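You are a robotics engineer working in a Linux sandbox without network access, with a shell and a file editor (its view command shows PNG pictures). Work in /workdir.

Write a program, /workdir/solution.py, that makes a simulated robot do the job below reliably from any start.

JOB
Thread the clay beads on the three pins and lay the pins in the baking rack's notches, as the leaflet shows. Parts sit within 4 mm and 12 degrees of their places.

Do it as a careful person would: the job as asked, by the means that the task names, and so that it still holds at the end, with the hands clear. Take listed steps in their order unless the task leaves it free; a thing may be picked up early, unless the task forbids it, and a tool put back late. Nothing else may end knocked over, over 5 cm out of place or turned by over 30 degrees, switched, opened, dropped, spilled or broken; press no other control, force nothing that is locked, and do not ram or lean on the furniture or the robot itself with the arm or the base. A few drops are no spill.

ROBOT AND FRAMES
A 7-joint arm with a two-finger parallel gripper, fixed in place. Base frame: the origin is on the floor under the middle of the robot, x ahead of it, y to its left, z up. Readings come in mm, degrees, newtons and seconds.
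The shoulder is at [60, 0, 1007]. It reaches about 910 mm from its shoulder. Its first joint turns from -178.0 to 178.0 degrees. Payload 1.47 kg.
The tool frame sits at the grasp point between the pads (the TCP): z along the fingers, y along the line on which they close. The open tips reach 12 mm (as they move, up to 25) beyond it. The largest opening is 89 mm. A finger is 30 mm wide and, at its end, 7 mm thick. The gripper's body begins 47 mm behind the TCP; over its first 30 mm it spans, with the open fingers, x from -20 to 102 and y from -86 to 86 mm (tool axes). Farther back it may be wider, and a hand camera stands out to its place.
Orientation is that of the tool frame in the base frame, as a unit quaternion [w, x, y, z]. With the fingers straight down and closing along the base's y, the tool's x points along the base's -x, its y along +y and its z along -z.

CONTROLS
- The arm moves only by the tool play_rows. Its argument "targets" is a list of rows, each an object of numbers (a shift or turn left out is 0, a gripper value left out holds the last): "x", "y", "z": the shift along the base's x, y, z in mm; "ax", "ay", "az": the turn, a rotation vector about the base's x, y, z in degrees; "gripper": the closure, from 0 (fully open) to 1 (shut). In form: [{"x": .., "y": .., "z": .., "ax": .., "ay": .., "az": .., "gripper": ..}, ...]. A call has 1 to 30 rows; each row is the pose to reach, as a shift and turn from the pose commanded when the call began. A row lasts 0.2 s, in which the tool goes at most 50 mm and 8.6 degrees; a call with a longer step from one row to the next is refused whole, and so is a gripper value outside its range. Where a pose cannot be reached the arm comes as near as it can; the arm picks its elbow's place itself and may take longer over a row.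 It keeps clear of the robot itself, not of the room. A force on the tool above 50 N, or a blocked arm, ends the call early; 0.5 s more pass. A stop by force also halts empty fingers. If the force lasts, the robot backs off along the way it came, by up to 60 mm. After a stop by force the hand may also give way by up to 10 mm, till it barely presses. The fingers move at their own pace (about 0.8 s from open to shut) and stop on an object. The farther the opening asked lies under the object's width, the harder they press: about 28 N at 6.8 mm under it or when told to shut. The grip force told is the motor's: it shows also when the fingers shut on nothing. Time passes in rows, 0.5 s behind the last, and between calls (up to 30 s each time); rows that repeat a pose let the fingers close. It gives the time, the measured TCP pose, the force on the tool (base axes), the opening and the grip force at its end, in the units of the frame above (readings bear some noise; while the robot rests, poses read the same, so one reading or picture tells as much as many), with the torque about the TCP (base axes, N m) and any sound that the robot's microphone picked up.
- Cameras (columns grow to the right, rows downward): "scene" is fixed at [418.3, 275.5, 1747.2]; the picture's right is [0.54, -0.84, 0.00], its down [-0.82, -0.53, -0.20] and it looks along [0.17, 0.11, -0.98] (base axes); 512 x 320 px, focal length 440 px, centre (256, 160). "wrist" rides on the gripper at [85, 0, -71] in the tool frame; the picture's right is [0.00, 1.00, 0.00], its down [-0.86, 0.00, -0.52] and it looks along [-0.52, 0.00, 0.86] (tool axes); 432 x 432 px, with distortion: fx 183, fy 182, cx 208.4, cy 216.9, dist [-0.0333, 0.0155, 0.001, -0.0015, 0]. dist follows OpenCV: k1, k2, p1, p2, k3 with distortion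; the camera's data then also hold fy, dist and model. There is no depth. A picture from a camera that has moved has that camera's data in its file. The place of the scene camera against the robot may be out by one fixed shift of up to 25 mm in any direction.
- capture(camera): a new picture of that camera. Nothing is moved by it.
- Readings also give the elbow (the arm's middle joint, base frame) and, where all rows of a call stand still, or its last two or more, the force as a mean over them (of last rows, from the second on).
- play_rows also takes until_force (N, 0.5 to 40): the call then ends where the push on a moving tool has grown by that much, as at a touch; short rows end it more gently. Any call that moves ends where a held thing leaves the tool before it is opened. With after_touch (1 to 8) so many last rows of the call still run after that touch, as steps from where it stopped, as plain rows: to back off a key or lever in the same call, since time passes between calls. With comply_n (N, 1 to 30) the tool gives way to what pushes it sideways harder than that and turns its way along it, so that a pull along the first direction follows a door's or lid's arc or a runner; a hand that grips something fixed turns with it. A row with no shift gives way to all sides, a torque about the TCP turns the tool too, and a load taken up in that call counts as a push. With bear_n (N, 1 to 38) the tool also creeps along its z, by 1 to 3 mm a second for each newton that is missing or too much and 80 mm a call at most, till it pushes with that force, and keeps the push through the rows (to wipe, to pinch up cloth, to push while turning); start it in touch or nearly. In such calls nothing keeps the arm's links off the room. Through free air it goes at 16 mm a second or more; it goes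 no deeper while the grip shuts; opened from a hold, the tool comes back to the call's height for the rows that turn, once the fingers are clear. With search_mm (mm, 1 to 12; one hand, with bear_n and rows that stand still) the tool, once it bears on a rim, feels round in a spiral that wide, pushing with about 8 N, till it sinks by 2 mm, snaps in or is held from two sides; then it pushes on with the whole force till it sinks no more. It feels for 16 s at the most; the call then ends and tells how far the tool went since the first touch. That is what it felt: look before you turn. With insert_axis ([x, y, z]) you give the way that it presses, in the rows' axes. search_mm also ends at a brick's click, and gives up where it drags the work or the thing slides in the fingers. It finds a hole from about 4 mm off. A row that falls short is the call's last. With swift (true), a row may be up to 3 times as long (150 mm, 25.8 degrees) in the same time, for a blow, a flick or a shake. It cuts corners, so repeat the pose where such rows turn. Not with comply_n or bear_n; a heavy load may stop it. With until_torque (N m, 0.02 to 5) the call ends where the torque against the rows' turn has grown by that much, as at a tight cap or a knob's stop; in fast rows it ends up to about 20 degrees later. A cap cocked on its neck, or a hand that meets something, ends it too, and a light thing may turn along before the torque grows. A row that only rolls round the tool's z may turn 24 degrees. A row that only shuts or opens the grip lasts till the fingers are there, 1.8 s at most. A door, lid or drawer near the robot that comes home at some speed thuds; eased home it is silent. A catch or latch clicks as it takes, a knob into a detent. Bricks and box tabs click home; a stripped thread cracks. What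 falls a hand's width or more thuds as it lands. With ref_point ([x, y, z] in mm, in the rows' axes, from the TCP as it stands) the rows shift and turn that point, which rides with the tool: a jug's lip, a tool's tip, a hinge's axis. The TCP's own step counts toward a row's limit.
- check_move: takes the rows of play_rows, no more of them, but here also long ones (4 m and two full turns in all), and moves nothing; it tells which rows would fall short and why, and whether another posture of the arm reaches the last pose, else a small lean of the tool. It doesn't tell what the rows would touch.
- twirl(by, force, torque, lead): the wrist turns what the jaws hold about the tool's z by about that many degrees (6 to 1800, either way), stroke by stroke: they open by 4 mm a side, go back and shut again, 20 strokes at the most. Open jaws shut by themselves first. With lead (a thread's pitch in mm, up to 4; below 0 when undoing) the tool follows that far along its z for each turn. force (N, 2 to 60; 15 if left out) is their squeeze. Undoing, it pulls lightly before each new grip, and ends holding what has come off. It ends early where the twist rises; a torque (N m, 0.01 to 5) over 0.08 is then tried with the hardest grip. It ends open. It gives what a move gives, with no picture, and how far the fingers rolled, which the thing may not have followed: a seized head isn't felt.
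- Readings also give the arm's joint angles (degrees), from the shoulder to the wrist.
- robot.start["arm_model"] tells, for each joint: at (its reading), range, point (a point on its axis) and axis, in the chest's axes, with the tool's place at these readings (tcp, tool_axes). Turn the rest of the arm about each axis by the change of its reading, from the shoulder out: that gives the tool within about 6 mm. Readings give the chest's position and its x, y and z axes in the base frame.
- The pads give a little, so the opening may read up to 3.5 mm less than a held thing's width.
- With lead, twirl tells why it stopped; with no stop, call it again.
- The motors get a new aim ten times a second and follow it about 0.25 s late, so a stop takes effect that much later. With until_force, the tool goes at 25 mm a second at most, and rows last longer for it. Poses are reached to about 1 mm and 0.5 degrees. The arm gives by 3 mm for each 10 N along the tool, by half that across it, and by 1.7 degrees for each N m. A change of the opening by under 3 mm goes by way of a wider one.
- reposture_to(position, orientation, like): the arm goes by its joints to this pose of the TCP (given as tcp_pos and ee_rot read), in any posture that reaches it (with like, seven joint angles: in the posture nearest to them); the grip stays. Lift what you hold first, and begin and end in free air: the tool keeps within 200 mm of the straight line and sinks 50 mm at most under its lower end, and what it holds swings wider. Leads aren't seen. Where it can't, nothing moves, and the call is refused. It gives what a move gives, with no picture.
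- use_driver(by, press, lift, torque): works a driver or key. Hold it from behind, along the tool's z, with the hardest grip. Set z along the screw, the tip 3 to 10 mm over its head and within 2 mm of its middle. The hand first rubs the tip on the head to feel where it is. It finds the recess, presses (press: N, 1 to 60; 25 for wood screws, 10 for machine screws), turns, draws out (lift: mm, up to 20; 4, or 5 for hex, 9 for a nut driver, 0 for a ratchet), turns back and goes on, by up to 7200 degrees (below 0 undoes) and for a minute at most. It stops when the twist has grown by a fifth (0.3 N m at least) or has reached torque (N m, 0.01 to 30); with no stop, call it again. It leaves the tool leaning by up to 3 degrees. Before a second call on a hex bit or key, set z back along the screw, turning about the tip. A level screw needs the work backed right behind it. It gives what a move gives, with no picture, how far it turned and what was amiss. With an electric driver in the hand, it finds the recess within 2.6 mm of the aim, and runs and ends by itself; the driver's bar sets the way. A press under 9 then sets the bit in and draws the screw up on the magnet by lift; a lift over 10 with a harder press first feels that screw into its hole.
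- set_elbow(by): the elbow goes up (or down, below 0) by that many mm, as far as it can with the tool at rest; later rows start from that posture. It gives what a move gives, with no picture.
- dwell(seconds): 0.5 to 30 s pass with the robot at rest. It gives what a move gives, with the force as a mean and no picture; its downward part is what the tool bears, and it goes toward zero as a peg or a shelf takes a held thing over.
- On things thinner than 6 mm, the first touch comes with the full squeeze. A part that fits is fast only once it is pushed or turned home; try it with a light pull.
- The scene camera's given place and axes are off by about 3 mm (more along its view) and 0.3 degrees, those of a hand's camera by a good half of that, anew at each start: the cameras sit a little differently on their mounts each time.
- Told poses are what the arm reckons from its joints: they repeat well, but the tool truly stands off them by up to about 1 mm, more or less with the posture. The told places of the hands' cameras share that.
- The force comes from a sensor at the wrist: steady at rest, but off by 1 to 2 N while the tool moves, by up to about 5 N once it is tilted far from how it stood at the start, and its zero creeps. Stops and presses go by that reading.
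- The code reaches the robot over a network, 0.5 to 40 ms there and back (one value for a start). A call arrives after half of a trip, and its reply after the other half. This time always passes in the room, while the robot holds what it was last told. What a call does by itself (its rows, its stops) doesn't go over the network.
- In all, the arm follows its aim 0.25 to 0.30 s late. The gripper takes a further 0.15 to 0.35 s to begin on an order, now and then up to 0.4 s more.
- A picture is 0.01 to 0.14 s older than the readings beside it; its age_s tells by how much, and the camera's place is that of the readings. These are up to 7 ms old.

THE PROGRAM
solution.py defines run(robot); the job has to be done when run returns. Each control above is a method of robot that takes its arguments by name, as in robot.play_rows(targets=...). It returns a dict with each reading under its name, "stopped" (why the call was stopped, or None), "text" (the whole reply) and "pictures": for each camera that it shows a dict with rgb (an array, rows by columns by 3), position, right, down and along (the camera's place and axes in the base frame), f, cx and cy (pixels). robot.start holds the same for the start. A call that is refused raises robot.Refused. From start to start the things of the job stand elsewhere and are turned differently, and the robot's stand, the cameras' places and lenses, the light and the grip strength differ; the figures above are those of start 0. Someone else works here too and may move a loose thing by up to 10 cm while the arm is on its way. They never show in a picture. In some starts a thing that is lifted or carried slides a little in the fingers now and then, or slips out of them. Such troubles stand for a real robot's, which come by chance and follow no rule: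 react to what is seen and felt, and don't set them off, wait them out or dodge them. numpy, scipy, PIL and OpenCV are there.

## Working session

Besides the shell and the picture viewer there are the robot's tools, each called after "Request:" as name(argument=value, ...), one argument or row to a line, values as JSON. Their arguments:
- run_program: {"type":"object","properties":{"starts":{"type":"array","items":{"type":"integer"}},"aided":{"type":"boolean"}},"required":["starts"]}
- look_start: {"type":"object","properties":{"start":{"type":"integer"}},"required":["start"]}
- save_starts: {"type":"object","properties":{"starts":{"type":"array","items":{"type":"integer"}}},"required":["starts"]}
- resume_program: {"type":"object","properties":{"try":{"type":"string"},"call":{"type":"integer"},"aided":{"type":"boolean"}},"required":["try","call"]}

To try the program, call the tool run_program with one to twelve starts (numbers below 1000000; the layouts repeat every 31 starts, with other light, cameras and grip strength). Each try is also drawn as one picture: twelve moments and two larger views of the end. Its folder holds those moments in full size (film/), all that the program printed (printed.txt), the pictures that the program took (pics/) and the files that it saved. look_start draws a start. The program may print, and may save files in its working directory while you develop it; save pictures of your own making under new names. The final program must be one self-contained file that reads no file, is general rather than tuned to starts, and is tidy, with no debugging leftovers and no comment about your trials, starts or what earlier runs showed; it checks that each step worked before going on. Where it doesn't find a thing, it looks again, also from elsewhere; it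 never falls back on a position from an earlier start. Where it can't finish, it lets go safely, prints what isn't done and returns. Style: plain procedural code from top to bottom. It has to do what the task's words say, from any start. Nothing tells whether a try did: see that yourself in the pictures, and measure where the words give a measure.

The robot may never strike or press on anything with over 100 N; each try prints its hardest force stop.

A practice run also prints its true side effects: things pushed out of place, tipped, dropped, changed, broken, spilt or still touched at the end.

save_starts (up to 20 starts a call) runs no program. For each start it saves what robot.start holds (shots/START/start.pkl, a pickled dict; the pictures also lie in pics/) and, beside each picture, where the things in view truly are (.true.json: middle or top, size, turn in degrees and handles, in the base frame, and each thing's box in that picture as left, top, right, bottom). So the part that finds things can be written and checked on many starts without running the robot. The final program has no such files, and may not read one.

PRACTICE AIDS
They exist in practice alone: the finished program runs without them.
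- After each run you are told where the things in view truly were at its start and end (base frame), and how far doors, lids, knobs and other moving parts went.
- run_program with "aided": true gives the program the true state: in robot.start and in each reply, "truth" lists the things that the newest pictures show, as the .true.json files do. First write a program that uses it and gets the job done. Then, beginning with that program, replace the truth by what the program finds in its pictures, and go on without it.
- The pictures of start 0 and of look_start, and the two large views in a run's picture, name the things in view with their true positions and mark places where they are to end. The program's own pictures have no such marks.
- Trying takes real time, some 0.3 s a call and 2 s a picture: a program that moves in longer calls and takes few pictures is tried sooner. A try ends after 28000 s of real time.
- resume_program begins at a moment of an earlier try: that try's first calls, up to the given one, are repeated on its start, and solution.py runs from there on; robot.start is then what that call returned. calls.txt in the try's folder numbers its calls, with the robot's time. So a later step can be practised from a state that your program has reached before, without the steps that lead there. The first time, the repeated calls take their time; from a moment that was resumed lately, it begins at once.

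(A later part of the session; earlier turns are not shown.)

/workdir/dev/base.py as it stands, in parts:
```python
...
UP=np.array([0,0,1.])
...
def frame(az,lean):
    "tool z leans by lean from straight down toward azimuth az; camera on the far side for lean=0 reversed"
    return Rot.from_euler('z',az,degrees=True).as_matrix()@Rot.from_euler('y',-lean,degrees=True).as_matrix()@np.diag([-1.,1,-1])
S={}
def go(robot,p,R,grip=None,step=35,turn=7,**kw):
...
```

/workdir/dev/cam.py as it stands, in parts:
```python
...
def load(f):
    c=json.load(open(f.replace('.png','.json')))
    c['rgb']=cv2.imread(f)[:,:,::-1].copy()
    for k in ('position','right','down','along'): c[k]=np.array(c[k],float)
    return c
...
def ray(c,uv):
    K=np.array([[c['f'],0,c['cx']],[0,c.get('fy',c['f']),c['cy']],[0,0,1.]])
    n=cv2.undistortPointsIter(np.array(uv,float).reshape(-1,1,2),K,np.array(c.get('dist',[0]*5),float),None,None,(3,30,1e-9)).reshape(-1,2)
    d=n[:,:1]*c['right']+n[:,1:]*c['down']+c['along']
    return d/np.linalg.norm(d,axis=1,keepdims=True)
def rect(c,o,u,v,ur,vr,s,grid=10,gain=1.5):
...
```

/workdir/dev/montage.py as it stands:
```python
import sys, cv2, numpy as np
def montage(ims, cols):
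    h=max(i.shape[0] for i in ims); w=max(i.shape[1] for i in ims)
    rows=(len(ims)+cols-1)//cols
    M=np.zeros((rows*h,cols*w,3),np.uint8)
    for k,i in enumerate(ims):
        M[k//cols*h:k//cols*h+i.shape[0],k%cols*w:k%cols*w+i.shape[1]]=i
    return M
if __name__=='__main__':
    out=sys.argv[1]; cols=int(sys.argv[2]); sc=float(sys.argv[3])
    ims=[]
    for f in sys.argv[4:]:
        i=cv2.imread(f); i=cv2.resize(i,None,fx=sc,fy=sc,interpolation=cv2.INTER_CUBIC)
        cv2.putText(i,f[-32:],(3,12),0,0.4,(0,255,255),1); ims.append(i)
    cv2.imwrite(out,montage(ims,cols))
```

View /workdir/view/a.png

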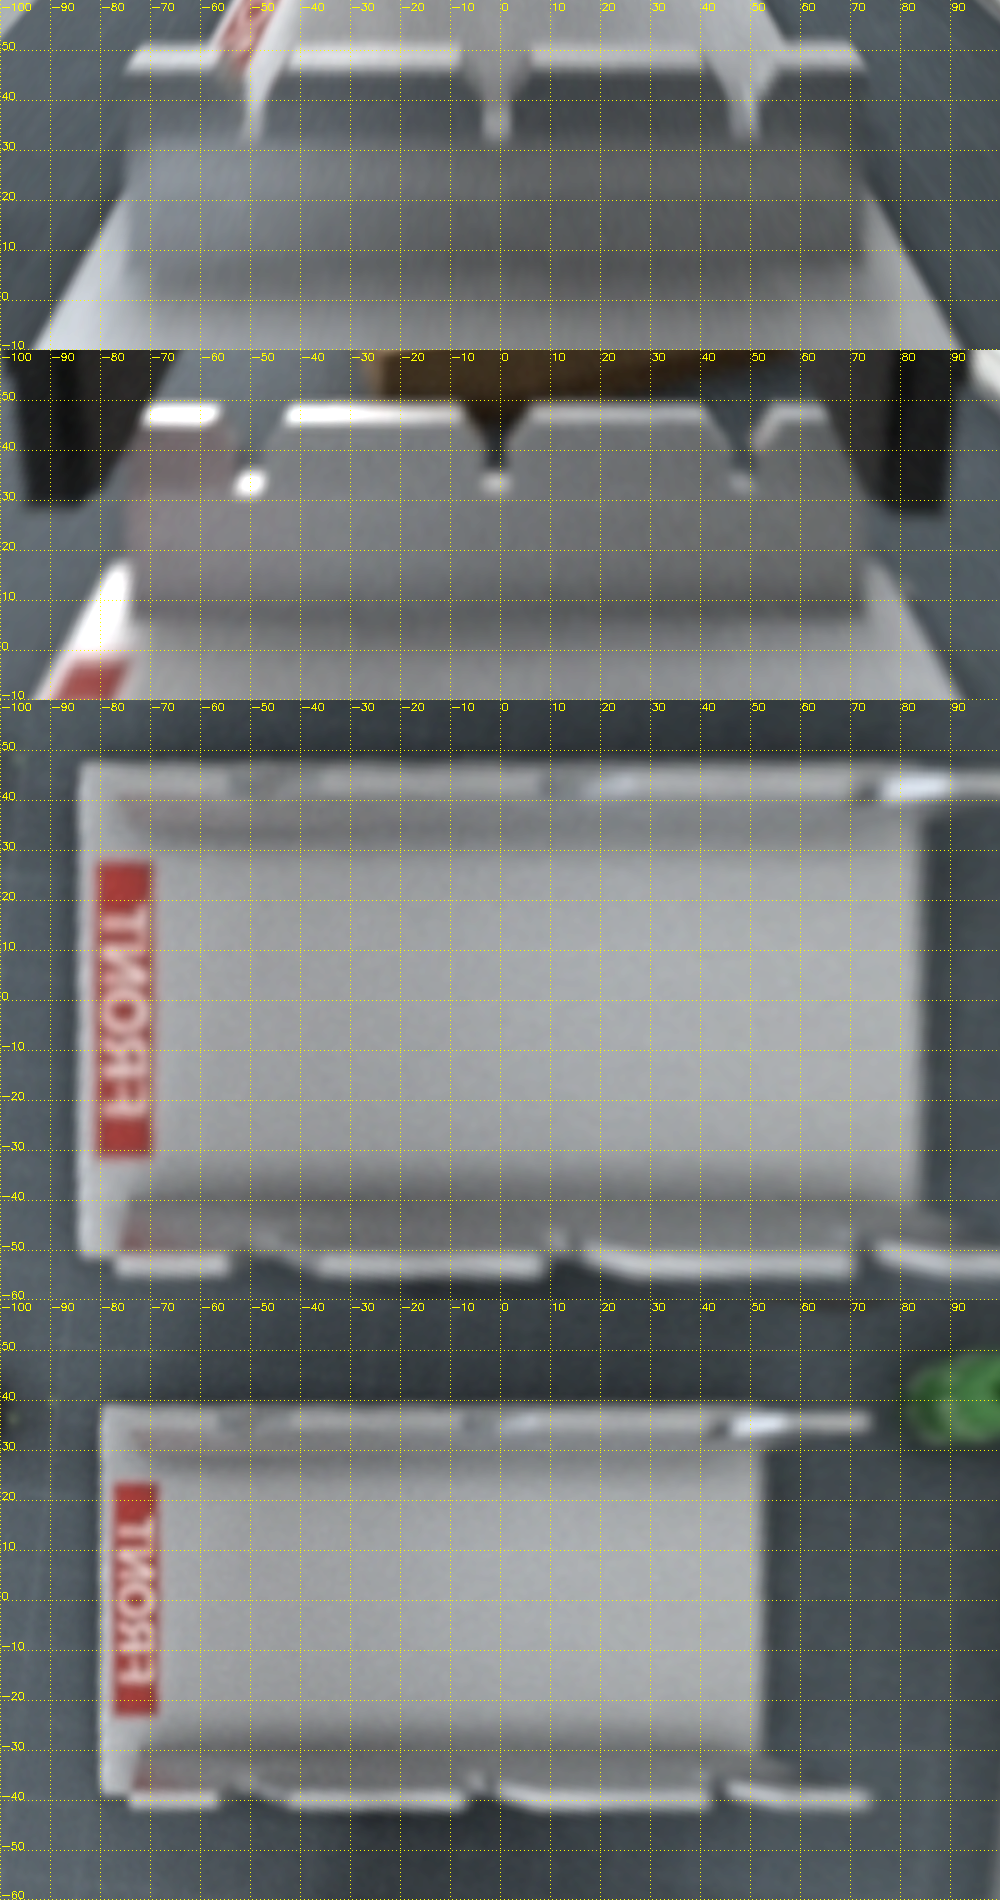

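View /workdir/view/b.png

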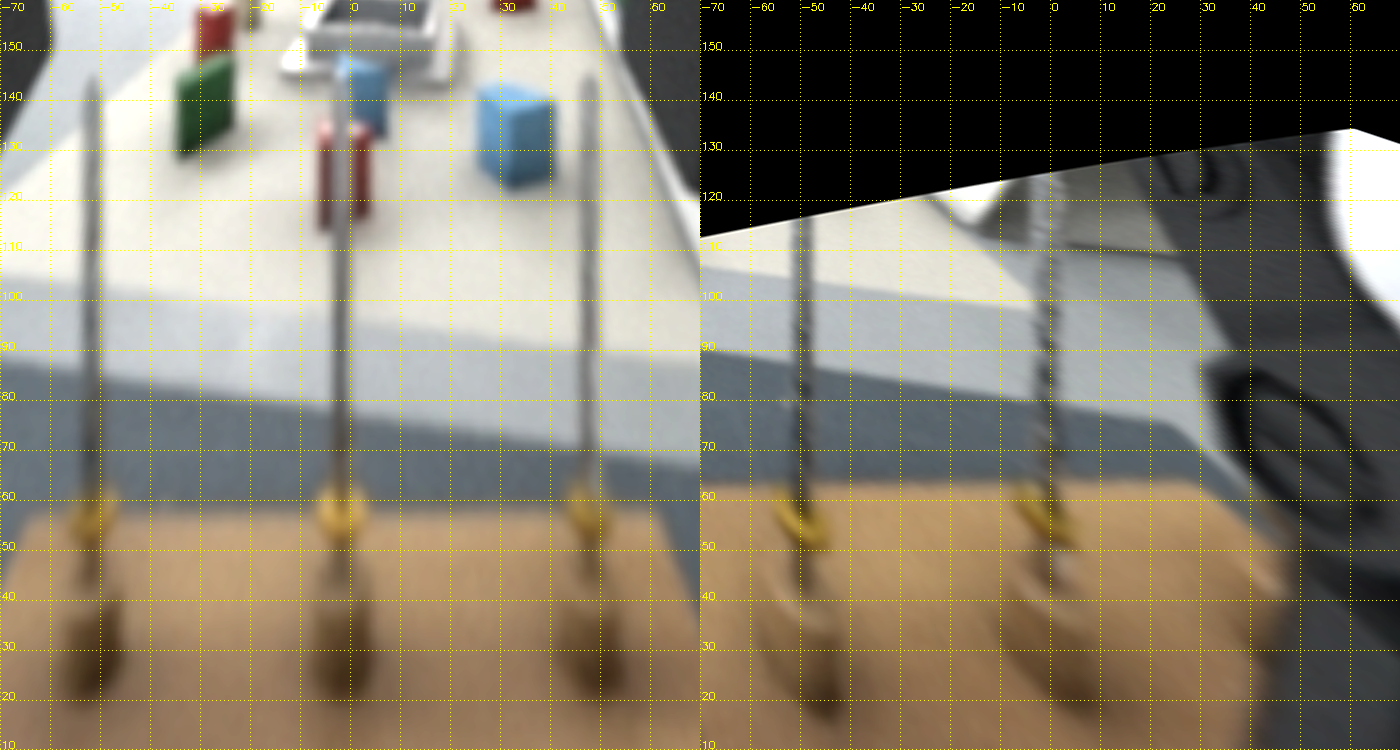

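```bash
cd /workdir; cat > dev/t2.py <<'E'
import sys; sys.path.insert(0,'dev')
from cam import *; from montage import montage
P='runs/004_start1/pics/'
# triangulate leaflet plane from grid crossing points in two pictures (coordinates from the flipped 2x montage)
def px(x,y,ox,oy): return [431.5-((x-ox)+.5)/2+.0, 431.5-((y-oy)+.5)/2+.0]
c10=load(P+'010_wrist.png'); c6=load(P+'006_wrist.png'); c13=load(P+'013_wrist.png'); c8=load(P+'008_wrist.png')
def tri(obs):
    A=np.zeros((3,3)); b=np.zeros(3)
    for c,uv in obs:
        d=ray(c,uv)[0]; M=np.eye(3)-np.outer(d,d); A+=M; b+=M@c['position']
    return np.linalg.solve(A,b)
pts=[tri([(c10,px(1405,391,864,0)),(c6,px(1345,1286,864,864)),(c13,px(630,311,0,0)),(c8,px(645,1285,0,864))]),
tri([(c10,px(1404,681,864,0)),(c6,px(1346,1513,864,864)),(c13,px(618,633,0,0)),(c8,px(643,1571,0,864))]),
tri([(c10,px(1100,391,864,0)),(c6,px(1110,1286,864,864)),(c13,px(283,311,0,0)),(c8,px(350,1285,0,864))]),
tri([(c10,px(1105,680,864,0)),(c6,px(1112,1513,864,864)),(c13,px(294,632,0,0)),(c8,px(352,1570,0,864))])]
print(np.round(pts,1))
u=(pts[0]+pts[1]-pts[2]-pts[3]); u/=np.linalg.norm(u); v=pts[0]+pts[2]-pts[1]-pts[3]; v-=u*(u@v); v/=np.linalg.norm(v); print(u,v)
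cv2.imwrite('view/a.png',np.hstack([rect(c10,pts[1],u,v,(10,110),(0,110),9,gain=1.8),rect(c13,pts[1],u,v,(10,80),(0,110),9,gain=1.8)]))
E
python3 dev/t2.py
```

```text
[[ 852.5 -351.   863.3]
 [ 786.1 -351.4  749. ]
 [ 852.5 -216.2  863.6]
 [ 784.7 -217.1  752.2]]
[ 0.00530754 -0.99990727 -0.01254117] [ 0.51099521 -0.00806833  0.85954569]
```

View /workdir/view/a.png

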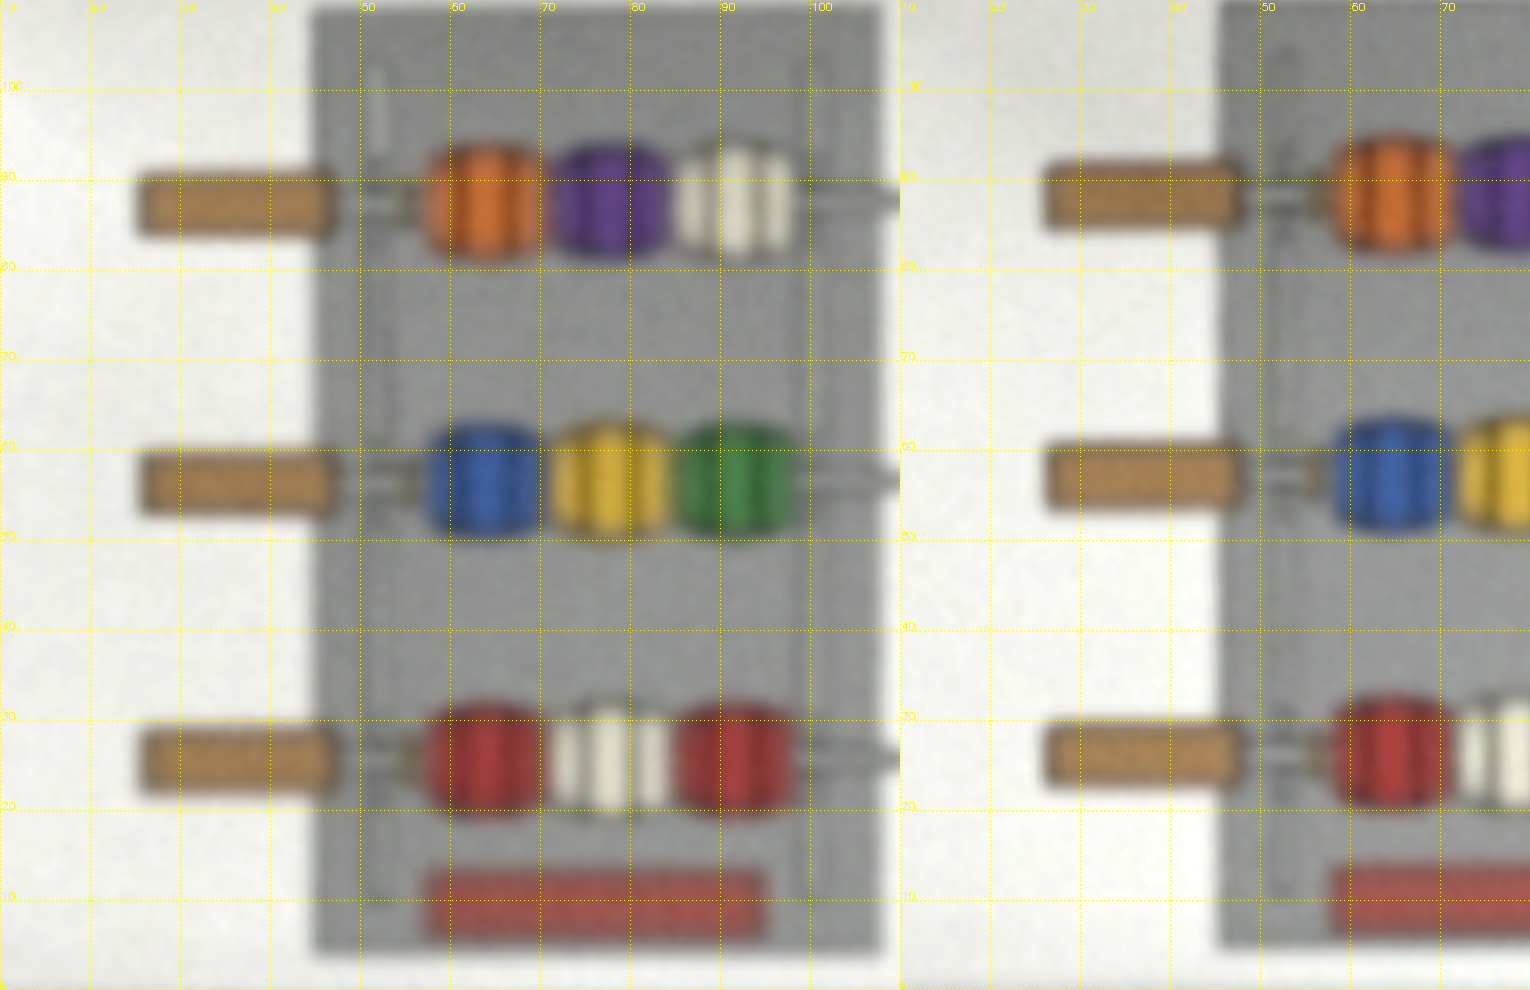

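```bash
cd /workdir; cat >> dev/base.py <<'E'
def fr(az,lean):
    "camera on the far / upper side"
    return Rot.from_euler('z',az,degrees=True).as_matrix()@Rot.from_euler('y',-lean,degrees=True).as_matrix()@np.diag([1.,-1,-1])
def gp(w): return float(np.clip(1-w/88.7,0,1))
def grip(robot,w):
    S['r']=robot.play_rows(targets=[dict(gripper=gp(w))]); print('grip',w,S['r']['width'],S['r']['gripper_force'],S['r']['contact_force'],S['r']['time_s']); return S['r']
def fine(robot,p,R,**kw):
    go(robot,p,R,**kw); return go(robot,p,R,**kw)
def truth(robot,name,cam='scene'):
    r=robot.capture(camera=cam)
    return [t for t in r['truth'] if name in t['name']]
def show(robot,cam='wrist'):
    r=robot.capture(camera=cam)
    for t in r['truth']:
        if 'pin' in t['name'] or 'rack' in t['name'] or t['centre'][2]>752: print('   T',t['name'],t['centre'],t['yaw'],t['tilt'],t['size'],t['foot_top_z'])
E
cat dev/base.py > solution.py; cat >> solution.py <<'E'
def run(robot):
    S['r']=robot.start
    go(robot,[450,-250,1000],frame(-60,0))
    go(robot,[450,-250,1000],frame(-120,0))
    go(robot,[450,-250,1000],fr(-20,0))
    B=np.array([-9.3,0,19.3])
    pin=np.array([617,-144,886.])
    for k,b in enumerate([[492,-302,750.],[500,-387,750],[520,-455,750]]):
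        b=np.array(b,float)
        R=fr(np.degrees(np.arctan2(b[1],b[0]-60)),45)
        go(robot,b-R@B+UP*170,R,grip=gp(40))
        go(robot,b-R@B+UP*40,R)
        robot.capture(camera='wrist')
        fine(robot,b-R@B+UP*10,R)
        go(robot,b-R@B,R,until_force=4)
        robot.capture(camera='wrist')
        grip(robot,0)
        robot.capture(camera='wrist')
        go(robot,b-R@B+UP*170,R)
        R=fr(0,45)
        go(robot,pin-R@B+[-30,0,30],R)
        show(robot)
        fine(robot,pin-R@B+[0,30,15],R)
        robot.capture(camera='wrist')
        fine(robot,pin-R@B+[0,0,15],R)
        show(robot)
        go(robot,pin-R@B+[0,0,-25],R,step=5,until_force=3)
        show(robot)
        grip(robot,36)
        show(robot)
        go(robot,pin-R@B+[-40,0,40],R)
        show(robot)
E
```

```text
(no output)
```

Request:
run_program(
  starts=[32],
  aided=true,
)

```text
start 32: the program ran to its end; ended at 70 s after 75 calls; force stops 0; side effects: none; picture: runs/005_start32/film.png
truly, at the start (base frame, mm): steel baking rack middle [619.0, -270.0, 763.0], turned -97.0 degrees; baking pin middle [617.0, -144.0, 818.0], turned -80.0 degrees; red clay bead middle [492.0, -302.0, 750.0], turned -164.0 degrees; white clay bead middle [677.0, -382.0, 750.0], turned 3.0 degrees; red clay bead middle [378.0, -309.0, 750.0], turned 95.0 degrees; baking pin middle [667.0, -135.0, 818.0], turned -80.0 degrees; blue clay bead middle [416.0, -548.0, 750.0], turned -122.0 degrees; yellow clay bead middle [520.0, -455.0, 750.0], turned -159.0 degrees; green clay bead middle [744.0, -336.0, 750.0], turned -97.0 degrees; baking pin middle [716.0, -126.0, 818.0], turned -80.0 degrees; orange clay bead middle [667.0, -508.0, 750.0], turned 27.0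 degrees; purple clay bead middle [611.0, -403.0, 750.0], turned 48.0 degrees; white clay bead middle [500.0, -387.0, 750.0], turned 2.0 degrees; dark green clay log middle [541.0, 109.0, 760.0], turned -110.0 degrees; small red clay log middle [513.0, 208.0, 760.0], turned -35.0 degrees; cream clay log middle [513.0, 281.0, 760.0], turned -120.0 degrees
truly, at the end (base frame, mm): steel baking rack middle [619.0, -270.0, 763.0], turned -97.0 degrees; baking pin middle [617.0, -144.0, 818.0], turned -80.0 degrees; red clay bead middle [618.0, -144.0, 809.0], turned -134.0 degrees; white clay bead middle [677.0, -382.0, 750.0], turned 3.0 degrees; baking pin middle [667.0, -135.0, 818.0], turned -80.0 degrees; blue clay bead middle [416.0, -548.0, 750.0], turned -122.0 degrees; yellow clay bead middle [617.0, -145.0, 849.0], turned -106.0 degrees; green clay bead middle [744.0, -336.0, 750.0], turned -97.0 degrees; baking pin middle [716.0, -126.0, 818.0], turned -80.0 degrees; orange clay bead middle [667.0, -508.0, 750.0], turned 27.0 degrees; purple clay bead middle [611.0, -403.0, 750.0], turned 48.0 degrees; drilled pin block middle [667.0, -135.0, 754.0], turned -80.0 degrees; medium red clay log middle [625.0, 58.0, 760.0], turned 40.0 degrees; dark green clay log middle [541.0, 109.0, 760.0], turned -110.0 degrees; curved blue clay log middle [626.0, 136.0, 760.0], turned -165.0 degrees; large blue clay log middle [708.0, 108.0, 760.0], turned -55.0 degrees
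ing pin [667.0, -135.0, 818.0] -80.0 0 [12.0, 12.0, 136.0] [750.0, 886.0]
   T yellow clay bead [616.0, -143.0, 864.0] -109.0 2 [21.0, 20.0, 20.0] [853.0, 874.0]
   T baking pin [716.0, -126.0, 818.0] -80.0 0 [12.0, 12.0, 136.0] [750.0, 886.0]
   T white clay bead [617.0, -144.0, 829.0] 27.0 1 [21.0, 20.0, 20.0] [819.0, 839.0]
   T drilled pin block [667.0, -135.0, 754.0] -80.0 0 [60.0, 150.0, 28.0] [740.0, 768.0]
   T medium red clay log [625.0, 58.0, 760.0] 40.0 0 [28.0, 23.0, 40.0] [740.0, 780.0]
   T dark green clay log [541.0, 109.0, 760.0] -110.0 0 [47.0, 12.0, 40.0] [740.0, 780.0]
grip 36 36.5 0.1 [0.1, 0.2, 0.0] 68.5
   T steel baking rack [619.0, -270.0, 763.0] -97.0 0 [100.0, 170.0, 46.0] [740.0, 786.0]
   T baking pin [617.0, -144.0, 818.0] -80.0 0 [12.0, 12.0, 136.0] [750.0, 886.0]
   T red clay bead [618.0, -144.0, 809.0] -134.0 0 [21.0, 20.0, 20.0] [799.0, 819.0]
   T baking pin [667.0, -135.0, 818.0] -80.0 0 [12.0, 12.0, 136.0] [750.0, 886.0]
   T yellow clay bead [617.0, -145.0, 849.0] -106.0 0 [21.0, 20.0, 20.0] [839.0, 859.0]
   T baking pin [716.0, -126.0, 818.0] -80.0 0 [12.0, 12.0, 136.0] [750.0, 886.0]
   T white clay bead [618.0, -145.0, 829.0] 27.0 0 [21.0, 20.0, 20.0] [819.0, 839.0]
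   T drilled pin block [667.0, -135.0, 754.0] -80.0 0 [60.0, 150.0, 28.0] [740.0, 768.0]
   T medium red clay log [625.0, 58.0, 760.0] 40.0 0 [28.0, 23.0, 40.0] [740.0, 780.0]
   T dark green clay log [541.0, 109.0, 760.0] -110.0 0 [47.0, 12.0, 40.0] [740.0, 780.0]
go [ 569.9 -144.   946.2] err [-0.3 -0.4  0.4] [ 0.  -0.   0.3] None [121.2, -9.1, -153.2, 123.3, -115.3, -21.3, 89.8] [-0.1, 0.3, -0.3] 36.5 69.8
   T steel baking rack [619.0, -270.0, 763.0] -97.0 0 [100.0, 170.0, 46.0] [740.0, 786.0]
   T baking pin [617.0, -144.0, 818.0] -80.0 0 [12.0, 12.0, 136.0] [750.0, 886.0]
   T red clay bead [618.0, -144.0, 809.0] -134.0 0 [21.0, 20.0, 20.0] [799.0, 819.0]
   T baking pin [667.0, -135.0, 818.0] -80.0 0 [12.0, 12.0, 136.0] [750.0, 886.0]
   T yellow clay bead [617.0, -145.0, 849.0] -106.0 0 [21.0, 20.0, 20.0] [839.0, 859.0]
   T baking pin [716.0, -126.0, 818.0] -80.0 0 [12.0, 12.0, 136.0] [750.0, 886.0]
   T white clay bead [618.0, -145.0, 829.0] 27.0 0 [21.0, 20.0, 20.0] [819.0, 839.0]
   T drilled pin block [667.0, -135.0, 754.0] -80.0 0 [60.0, 150.0, 28.0] [740.0, 768.0]
   T medium red clay log [625.0, 58.0, 760.0] 40.0 0 [28.0, 23.0, 40.0] [740.0, 780.0]
   T dark green clay log [541.0, 109.0, 760.0] -110.0 0 [47.0, 12.0, 40.0] [740.0, 780.0]
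```

```bash
cd /workdir; grep -v "   T" runs/005_start32/printed.txt; grep "   T" runs/005_start32/printed.txt | grep -E "bead|pin \[61" | uniq | head -60; ls runs/005_start32/pics/*.png; python3 dev/montage.py view/a.png 3 1.4 $(ls runs/005_start32/pics/*wrist.png | sed -n 2,10p)
```

```text
go [ 450 -250 1000] err [0.  0.  0.1] [ 0.4 -0.1  0.1] None [66.3, -45.1, -76.2, 110.8, -43.4, 84.6, -119.5] [0.5, 0.8, -0.1] 88.8 2.8
go [ 450 -250 1000] err [ 0.2 -0.4  0.2] [ 0.1  0.3 -0.5] None [61.4, -30.7, -79.6, 112.0, -31.0, 76.7, -68.0] [0.5, -0.2, 0.0] 88.8 5.1
go [ 450 -250 1000] err [-0.4 -0.2 -0.2] [-0.1  0.4  0.1] None [49.8, -12.0, -77.3, 113.6, -12.8, 69.8, -2.8] [0.4, -0.1, 0.4] 88.8 8.1
go [ 486.2 -297.9  940.2] err [ 0.4  0.7 -0.2] [-0.4 -0.2  0.4] None [45.5, -23.7, -86.3, 137.2, -99.3, 12.6, 78.3] [0.5, 0.6, 0.1] 40.0 10.6
go [ 486.2 -297.9  810.2] err [ 0.3  0.  -0.2] [ 0.1 -0.  -0. ] None [68.6, -46.1, -109.9, 135.6, -135.0, 29.9, 99.0] [-0.2, 0.4, 0.3] 40.0 11.9
go [ 486.2 -297.9  780.2] err [ 0.2  0.3 -0.2] [ 0.1  0.1 -0. ] None [71.0, -51.6, -113.4, 135.0, -140.5, 33.5, 100.2] [0.0, 0.5, 0.0] 40.0 12.7
go [ 486.2 -297.9  780.2] err [-0.7 -1.1  1. ] [ 0.1  0.1 -0.2] None [70.8, -51.4, -113.3, 134.9, -140.2, 33.2, 100.0] [0.1, 0.5, -0.3] 40.0 13.5
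go [ 486.2 -297.9  770.2] err [-0.3  0.8 -1.2] [ 0.1  0.1 -0.2] None [72.2, -52.8, -115.0, 134.5, -142.5, 34.2, 101.3] [0.4, 0.5, 0.0] 40.0 14.5
grip 0 20.0 27.5 [0.2, 0.4, 0.4] 15.9
go [ 486.2 -297.9  940.2] err [ 0.7  0.3 -0.4] [0.1 0.1 0.4] None [45.1, -19.1, -87.2, 136.9, -95.8, 8.5, 77.2] [0.3, 0.3, 0.2] 20.0 17.6
go [ 579.9 -144.   936.2] err [-0.6 -0.9 -0.7] [ 0.1  0.1 -0.2] None [73.8, -32.9, -98.5, 134.1, -83.7, 6.9, 43.5] [0.2, 0.9, 0.0] 20.0 19.3
go [ 609.9 -114.   921.2] err [-0.   0.2  0.6] [-0.3 -0.2 -0.1] None [87.8, -32.8, -106.5, 128.5, -95.7, 8.5, 59.0] [0.3, 0.4, -0.2] 20.0 20.3
go [ 609.9 -114.   921.2] err [-0.3  0.6  0.4] [0.1 0.1 0.3] None [87.6, -33.1, -106.5, 128.7, -93.5, 8.1, 56.4] [0.1, 0.6, 0.0] 20.0 21.1
go [ 609.9 -144.   921.2] err [ 0.7  0.4 -0.1] [ 0.2 -0.  -0.2] None [86.0, -35.5, -107.7, 127.5, -89.2, 7.9, 48.8] [0.4, 0.6, 0.3] 20.0 21.9
go [ 609.9 -144.   921.2] err [-0.3 -1.3 -0.3] [ 0.2 -0.  -0.2] None [85.7, -35.5, -107.7, 127.6, -89.0, 7.9, 48.5] [0.2, 0.5, -0.2] 20.0 22.6
go [ 609.9 -144.   881.2] err [-0.3  0.6 -0.4] [-0.5  0.2  0.3] None [90.9, -40.9, -112.9, 125.1, -106.7, 9.8, 61.7] [-0.2, 0.3, 0.1] 20.0 24.8
grip 36 36.0 0.0 [-0.1, 0.3, 0.2] 26.2
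go [ 569.9 -144.   946.2] err [0.2 0.1 0.9] [ 0.2 -0.  -0.2] None [68.0, -30.7, -93.5, 136.9, -76.7, 5.5, 37.8] [-0.5, 0.8, -0.2] 36.0 27.4
go [ 494.7 -382.3  940.2] err [ 0.  -0.9 -0.6] [0.  0.2 0.1] None [68.9, -19.9, -115.2, 126.0, -88.7, 8.2, 71.4] [0.2, 0.4, 0.3] 40.0 29.6
go [ 494.7 -382.3  810.2] err [-0.3  0.6  1.1] [-0.1 -0.6  0.2] None [77.2, -43.7, -121.4, 122.9, -132.4, 23.4, 100.8] [0.1, 0.4, 0.1] 40.0 31.8
go [ 494.7 -382.3  780.2] err [ 0.3  0.7 -1.2] [ 0.1  0.3 -0.3] None [79.5, -48.5, -123.8, 121.7, -135.9, 26.4, 102.0] [-0.2, 0.2, 0.0] 40.0 32.7
go [ 494.7 -382.3  780.2] err [-0.6 -0.8 -0.5] [-0.3  0.   0.2] None [79.0, -48.7, -123.5, 121.7, -137.1, 26.3, 102.1] [-0.1, 0.5, 0.3] 40.0 34.2
go [ 494.7 -382.3  770.2] err [ 0.6 -0.1  0.6] [ 0.4 -0.1  0.1] None [79.2, -50.6, -123.8, 121.2, -138.1, 26.7, 102.3] [0.3, 0.4, 0.0] 40.0 35.2
grip 0 20.0 27.6 [0.2, 0.2, 0.3] 36.6
go [ 494.7 -382.3  940.2] err [ 0.2  0.8 -0.1] [-0.3 -0.1 -0.3] None [70.8, -18.2, -117.5, 126.0, -90.3, 7.1, 74.3] [0.0, 0.7, -0.3] 20.0 38.4
go [ 579.9 -144.   936.2] err [-0.4 -0.2  0.4] [-0.1  0.3 -0. ] None [74.6, -28.8, -100.0, 134.8, -78.1, 3.5, 40.0] [0.3, 0.1, -0.2] 20.0 40.7
go [ 609.9 -114.   921.2] err [-0.  -0.5 -0.6] [ 0.   0.2 -0.1] None [92.3, -26.9, -113.0, 128.4, -91.2, 2.6, 58.0] [-0.1, 0.5, 0.0] 20.0 41.8
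go [ 609.9 -114.   921.2] err [-0.1 -0.6  0.5] [ 0.3 -0.2 -0. ] None [92.3, -27.0, -113.1, 128.1, -92.9, 2.1, 59.7] [0.0, 0.3, -0.2] 20.0 42.6
go [ 609.9 -144.   921.2] err [0.5 0.6 0.1] [-0.  -0.1  0.1] None [90.4, -29.1, -114.1, 127.8, -84.9, 1.6, 48.0] [-0.1, 0.2, -0.6] 20.0 43.5
go [ 609.9 -144.   921.2] err [-0.6  0.4 -0.4] [-0.  -0.1  0.1] None [90.2, -29.1, -114.0, 127.9, -84.9, 1.4, 48.0] [-0.1, 0.5, 0.0] 20.0 44.3
go [ 609.9 -144.   881.2] err [ 0.9 -0.3  0.5] [-0.2  0.3  0.2] None [95.5, -35.7, -118.9, 123.9, -106.7, 4.4, 65.7] [0.1, 0.2, 0.0] 20.0 46.5
grip 36 35.5 0.1 [0.0, 0.3, -0.2] 47.9
go [ 569.9 -144.   946.2] err [-0.8 -0.2  0.1] [-0.1 -0.  -0. ] None [68.1, -27.1, -94.5, 137.9, -71.6, 2.1, 34.2] [-0.2, 0.4, 0.4] 35.5 49.1
go [ 515.  -450.   940.2] err [ 1.3  0.9 -0.6] [ 0.2 -0.1 -0.1] None [85.4, -26.1, -131.9, 114.5, -80.0, 10.2, 63.1] [0.4, 0.4, 0.5] 39.7 51.5
go [ 515.  -450.   810.2] err [-0.8 -1.   0.6] [-0.  -0.1 -0.2] None [91.8, -43.3, -137.7, 108.1, -123.7, 15.2, 98.3] [0.2, 0.3, 0.2] 39.7 53.0
go [ 515.  -450.   780.2] err [-0.1  0.3  0.1] [-0.2 -0.1  0.4] None [91.8, -48.2, -137.2, 106.8, -130.7, 17.4, 101.9] [-0.1, 0.0, 0.1] 39.7 54.0
go [ 515.  -450.   780.2] err [-0.1  0.4 -0. ] [-0.2 -0.1 -0. ] None [91.9, -48.1, -137.2, 106.9, -130.4, 17.9, 102.1] [0.2, 0.1, 0.1] 39.7 54.8
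go [ 515.  -450.   770.2] err [ 0.  -0.4 -0.4] [ 0.2  0.2 -0.2] None [92.0, -49.8, -137.3, 106.2, -130.8, 18.3, 101.7] [0.2, 0.0, 0.9] 39.7 55.7
grip 0 20.0 28.2 [0.1, 0.3, 0.3] 57.1
go [ 515.  -450.   940.2] err [-1.2 -0.5  0.3] [-0.2  0.  -0.3] None [87.9, -24.5, -135.4, 114.9, -78.5, 8.5, 62.5] [0.4, -0.1, 0.4] 19.5 58.7
go [ 579.9 -144.   936.2] err [ 1.  -0.1 -0.6] [ 0.3 -0.  -0. ] None [76.8, -24.7, -103.3, 135.6, -72.1, -0.9, 36.3] [0.3, 0.1, 0.1] 19.5 61.1
go [ 609.9 -114.   921.2] err [ 0.3 -0.2  1.3] [ 0.1 -0.   0. ] None [105.5, -17.9, -129.1, 129.4, -81.2, -7.2, 53.7] [0.4, 0.0, 0.1] 19.5 62.2
go [ 609.9 -114.   921.2] err [-0.8  0.9 -2.5] [0.  0.2 0. ] None [109.3, -17.3, -133.2, 128.6, -85.3, -8.0, 58.3] [-0.8, 0.8, -1.4] 19.5 63.0
go [ 609.9 -144.   921.2] err [ 0.6 -1.   0.8] [-0.1 -0.  -0.1] None [95.6, -23.6, -120.7, 129.3, -74.7, -3.6, 41.4] [0.1, 0.7, -1.2] 19.5 63.9
go [ 609.9 -144.   921.2] err [-0.1  0.3  0.3] [-0.1 -0.1 -0. ] None [96.5, -23.0, -121.9, 129.4, -75.5, -4.3, 42.4] [-0.1, 0.4, -0.4] 19.5 64.7
go [ 609.9 -144.   881.2] err [0.6 0.2 0.3] [0.  0.1 0.3] None [101.9, -31.1, -126.4, 121.8, -111.6, -1.1, 74.3] [0.3, 0.2, 0.1] 19.5 67.1
grip 36 36.5 0.1 [0.1, 0.2, 0.0] 68.5
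go [ 569.9 -144.   946.2] err [-0.3 -0.4  0.4] [ 0.  -0.   0.3] None [121.2, -9.1, -153.2, 123.3, -115.3, -21.3, 89.8] [-0.1, 0.3, -0.3] 36.5 69.8
   T baking pin [617.0, -144.0, 818.0] -80.0 0 [12.0, 12.0, 136.0] [750.0, 886.0]
   T red clay bead [587.0, -144.0, 915.0] -129.0 1 [21.0, 20.0, 20.0] [905.0, 926.0]
   T baking pin [617.0, -144.0, 818.0] -80.0 0 [12.0, 12.0, 136.0] [750.0, 886.0]
   T red clay bead [618.0, -144.0, 901.0] -129.0 1 [21.0, 20.0, 20.0] [891.0, 911.0]
   T baking pin [618.0, -144.0, 818.0] -80.0 0 [12.0, 12.0, 136.0] [750.0, 886.0]
   T red clay bead [618.0, -143.0, 861.0] -129.0 1 [21.0, 20.0, 20.0] [851.0, 871.0]
   T baking pin [617.0, -144.0, 818.0] -80.0 0 [12.0, 12.0, 136.0] [750.0, 886.0]
   T red clay bead [618.0, -144.0, 809.0] -132.0 0 [21.0, 20.0, 20.0] [799.0, 819.0]
   T baking pin [617.0, -144.0, 818.0] -80.0 0 [12.0, 12.0, 136.0] [750.0, 886.0]
   T red clay bead [618.0, -144.0, 809.0] -132.0 0 [21.0, 20.0, 20.0] [799.0, 819.0]
   T baking pin [617.0, -144.0, 818.0] -80.0 0 [12.0, 12.0, 136.0] [750.0, 886.0]
   T red clay bead [618.0, -144.0, 809.0] -132.0 0 [21.0, 20.0, 20.0] [799.0, 819.0]
   T white clay bead [586.0, -144.0, 915.0] 42.0 0 [21.0, 20.0, 20.0] [905.0, 926.0]
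   T baking pin [617.0, -144.0, 818.0] -80.0 0 [12.0, 12.0, 136.0] [750.0, 886.0]
   T red clay bead [618.0, -144.0, 809.0] -132.0 0 [21.0, 20.0, 20.0] [799.0, 819.0]
   T white clay bead [616.0, -143.0, 900.0] 42.0 1 [21.0, 20.0, 20.0] [890.0, 910.0]
   T baking pin [617.0, -144.0, 818.0] -80.0 0 [12.0, 12.0, 136.0] [750.0, 886.0]
   T red clay bead [618.0, -144.0, 809.0] -132.0 0 [21.0, 20.0, 20.0] [799.0, 819.0]
   T white clay bead [617.0, -144.0, 861.0] 42.0 1 [21.0, 20.0, 20.0] [851.0, 871.0]
   T baking pin [618.0, -144.0, 818.0] -80.0 0 [12.0, 12.0, 136.0] [750.0, 886.0]
   T red clay bead [618.0, -144.0, 809.0] -134.0 0 [21.0, 20.0, 20.0] [799.0, 819.0]
   T white clay bead [618.0, -145.0, 829.0] 27.0 0 [21.0, 20.0, 20.0] [819.0, 839.0]
   T baking pin [618.0, -144.0, 818.0] -80.0 0 [12.0, 12.0, 136.0] [750.0, 886.0]
   T red clay bead [618.0, -144.0, 809.0] -134.0 0 [21.0, 20.0, 20.0] [799.0, 819.0]
   T white clay bead [618.0, -145.0, 829.0] 27.0 0 [21.0, 20.0, 20.0] [819.0, 839.0]
   T baking pin [618.0, -144.0, 818.0] -80.0 0 [12.0, 12.0, 136.0] [750.0, 886.0]
   T red clay bead [618.0, -144.0, 809.0] -134.0 0 [21.0, 20.0, 20.0] [799.0, 819.0]
   T yellow clay bead [586.0, -144.0, 917.0] -110.0 2 [21.0, 20.0, 20.0] [907.0, 928.0]
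   T white clay bead [618.0, -145.0, 829.0] 27.0 0 [21.0, 20.0, 20.0] [819.0, 839.0]
   T baking pin [618.0, -144.0, 818.0] -80.0 0 [12.0, 12.0, 136.0] [750.0, 886.0]
   T red clay bead [618.0, -144.0, 809.0] -134.0 0 [21.0, 20.0, 20.0] [799.0, 819.0]
   T yellow clay bead [615.0, -143.0, 904.0] -110.0 2 [21.0, 20.0, 20.0] [893.0, 914.0]
   T white clay bead [618.0, -145.0, 829.0] 27.0 0 [21.0, 20.0, 20.0] [819.0, 839.0]
   T baking pin [617.0, -144.0, 818.0] -80.0 1 [12.0, 12.0, 136.0] [750.0, 886.0]
   T red clay bead [617.0, -144.0, 809.0] -134.0 1 [21.0, 20.0, 20.0] [799.0, 819.0]
   T yellow clay bead [616.0, -143.0, 864.0] -109.0 2 [21.0, 20.0, 20.0] [853.0, 874.0]
   T white clay bead [617.0, -144.0, 829.0] 27.0 1 [21.0, 20.0, 20.0] [819.0, 839.0]
   T baking pin [617.0, -144.0, 818.0] -80.0 0 [12.0, 12.0, 136.0] [750.0, 886.0]
   T red clay bead [618.0, -144.0, 809.0] -134.0 0 [21.0, 20.0, 20.0] [799.0, 819.0]
   T yellow clay bead [617.0, -145.0, 849.0] -106.0 0 [21.0, 20.0, 20.0] [839.0, 859.0]
   T white clay bead [618.0, -145.0, 829.0] 27.0 0 [21.0, 20.0, 20.0] [819.0, 839.0]
   T baking pin [617.0, -144.0, 818.0] -80.0 0 [12.0, 12.0, 136.0] [750.0, 886.0]
   T red clay bead [618.0, -144.0, 809.0] -134.0 0 [21.0, 20.0, 20.0] [799.0, 819.0]
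   T yellow clay bead [617.0, -145.0, 849.0] -106.0 0 [21.0, 20.0, 20.0] [839.0, 859.0]
   T white clay bead [618.0, -145.0, 829.0] 27.0 0 [21.0, 20.0, 20.0] [819.0, 839.0]
runs/005_start32/pics/000_scene.png
runs/005_start32/pics/000_wrist.png
runs/005_start32/pics/008_wrist.png
runs/005_start32/pics/012_wrist.png
runs/005_start32/pics/015_wrist.png
runs/005_start32/pics/018_wrist.png
runs/005_start32/pics/022_wrist.png
runs/005_start32/pics/025_wrist.png
runs/005_start32/pics/027_wrist.png
runs/005_start32/pics/030_wrist.png
runs/005_start32/pics/032_wrist.png
runs/005_start32/pics/036_wrist.png
runs/005_start32/pics/040_wrist.png
runs/005_start32/pics/042_wrist.png
runs/005_start32/pics/046_wrist.png
runs/005_start32/pics/049_wrist.png
runs/005_start32/pics/053_wrist.png
runs/005_start32/pics/055_wrist.png
runs/005_start32/pics/057_wrist.png
runs/005_start32/pics/060_wrist.png
runs/005_start32/pics/063_wrist.png
runs/005_start32/pics/068_wrist.png
runs/005_start32/pics/070_wrist.png
runs/005_start32/pics/074_wrist.png
runs/005_start32/pics/077_wrist.png
runs/005_start32/pics/080_wrist.png
runs/005_start32/pics/083_wrist.png
runs/005_start32/pics/085_wrist.png
runs/005_start32/pics/087_wrist.png
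```

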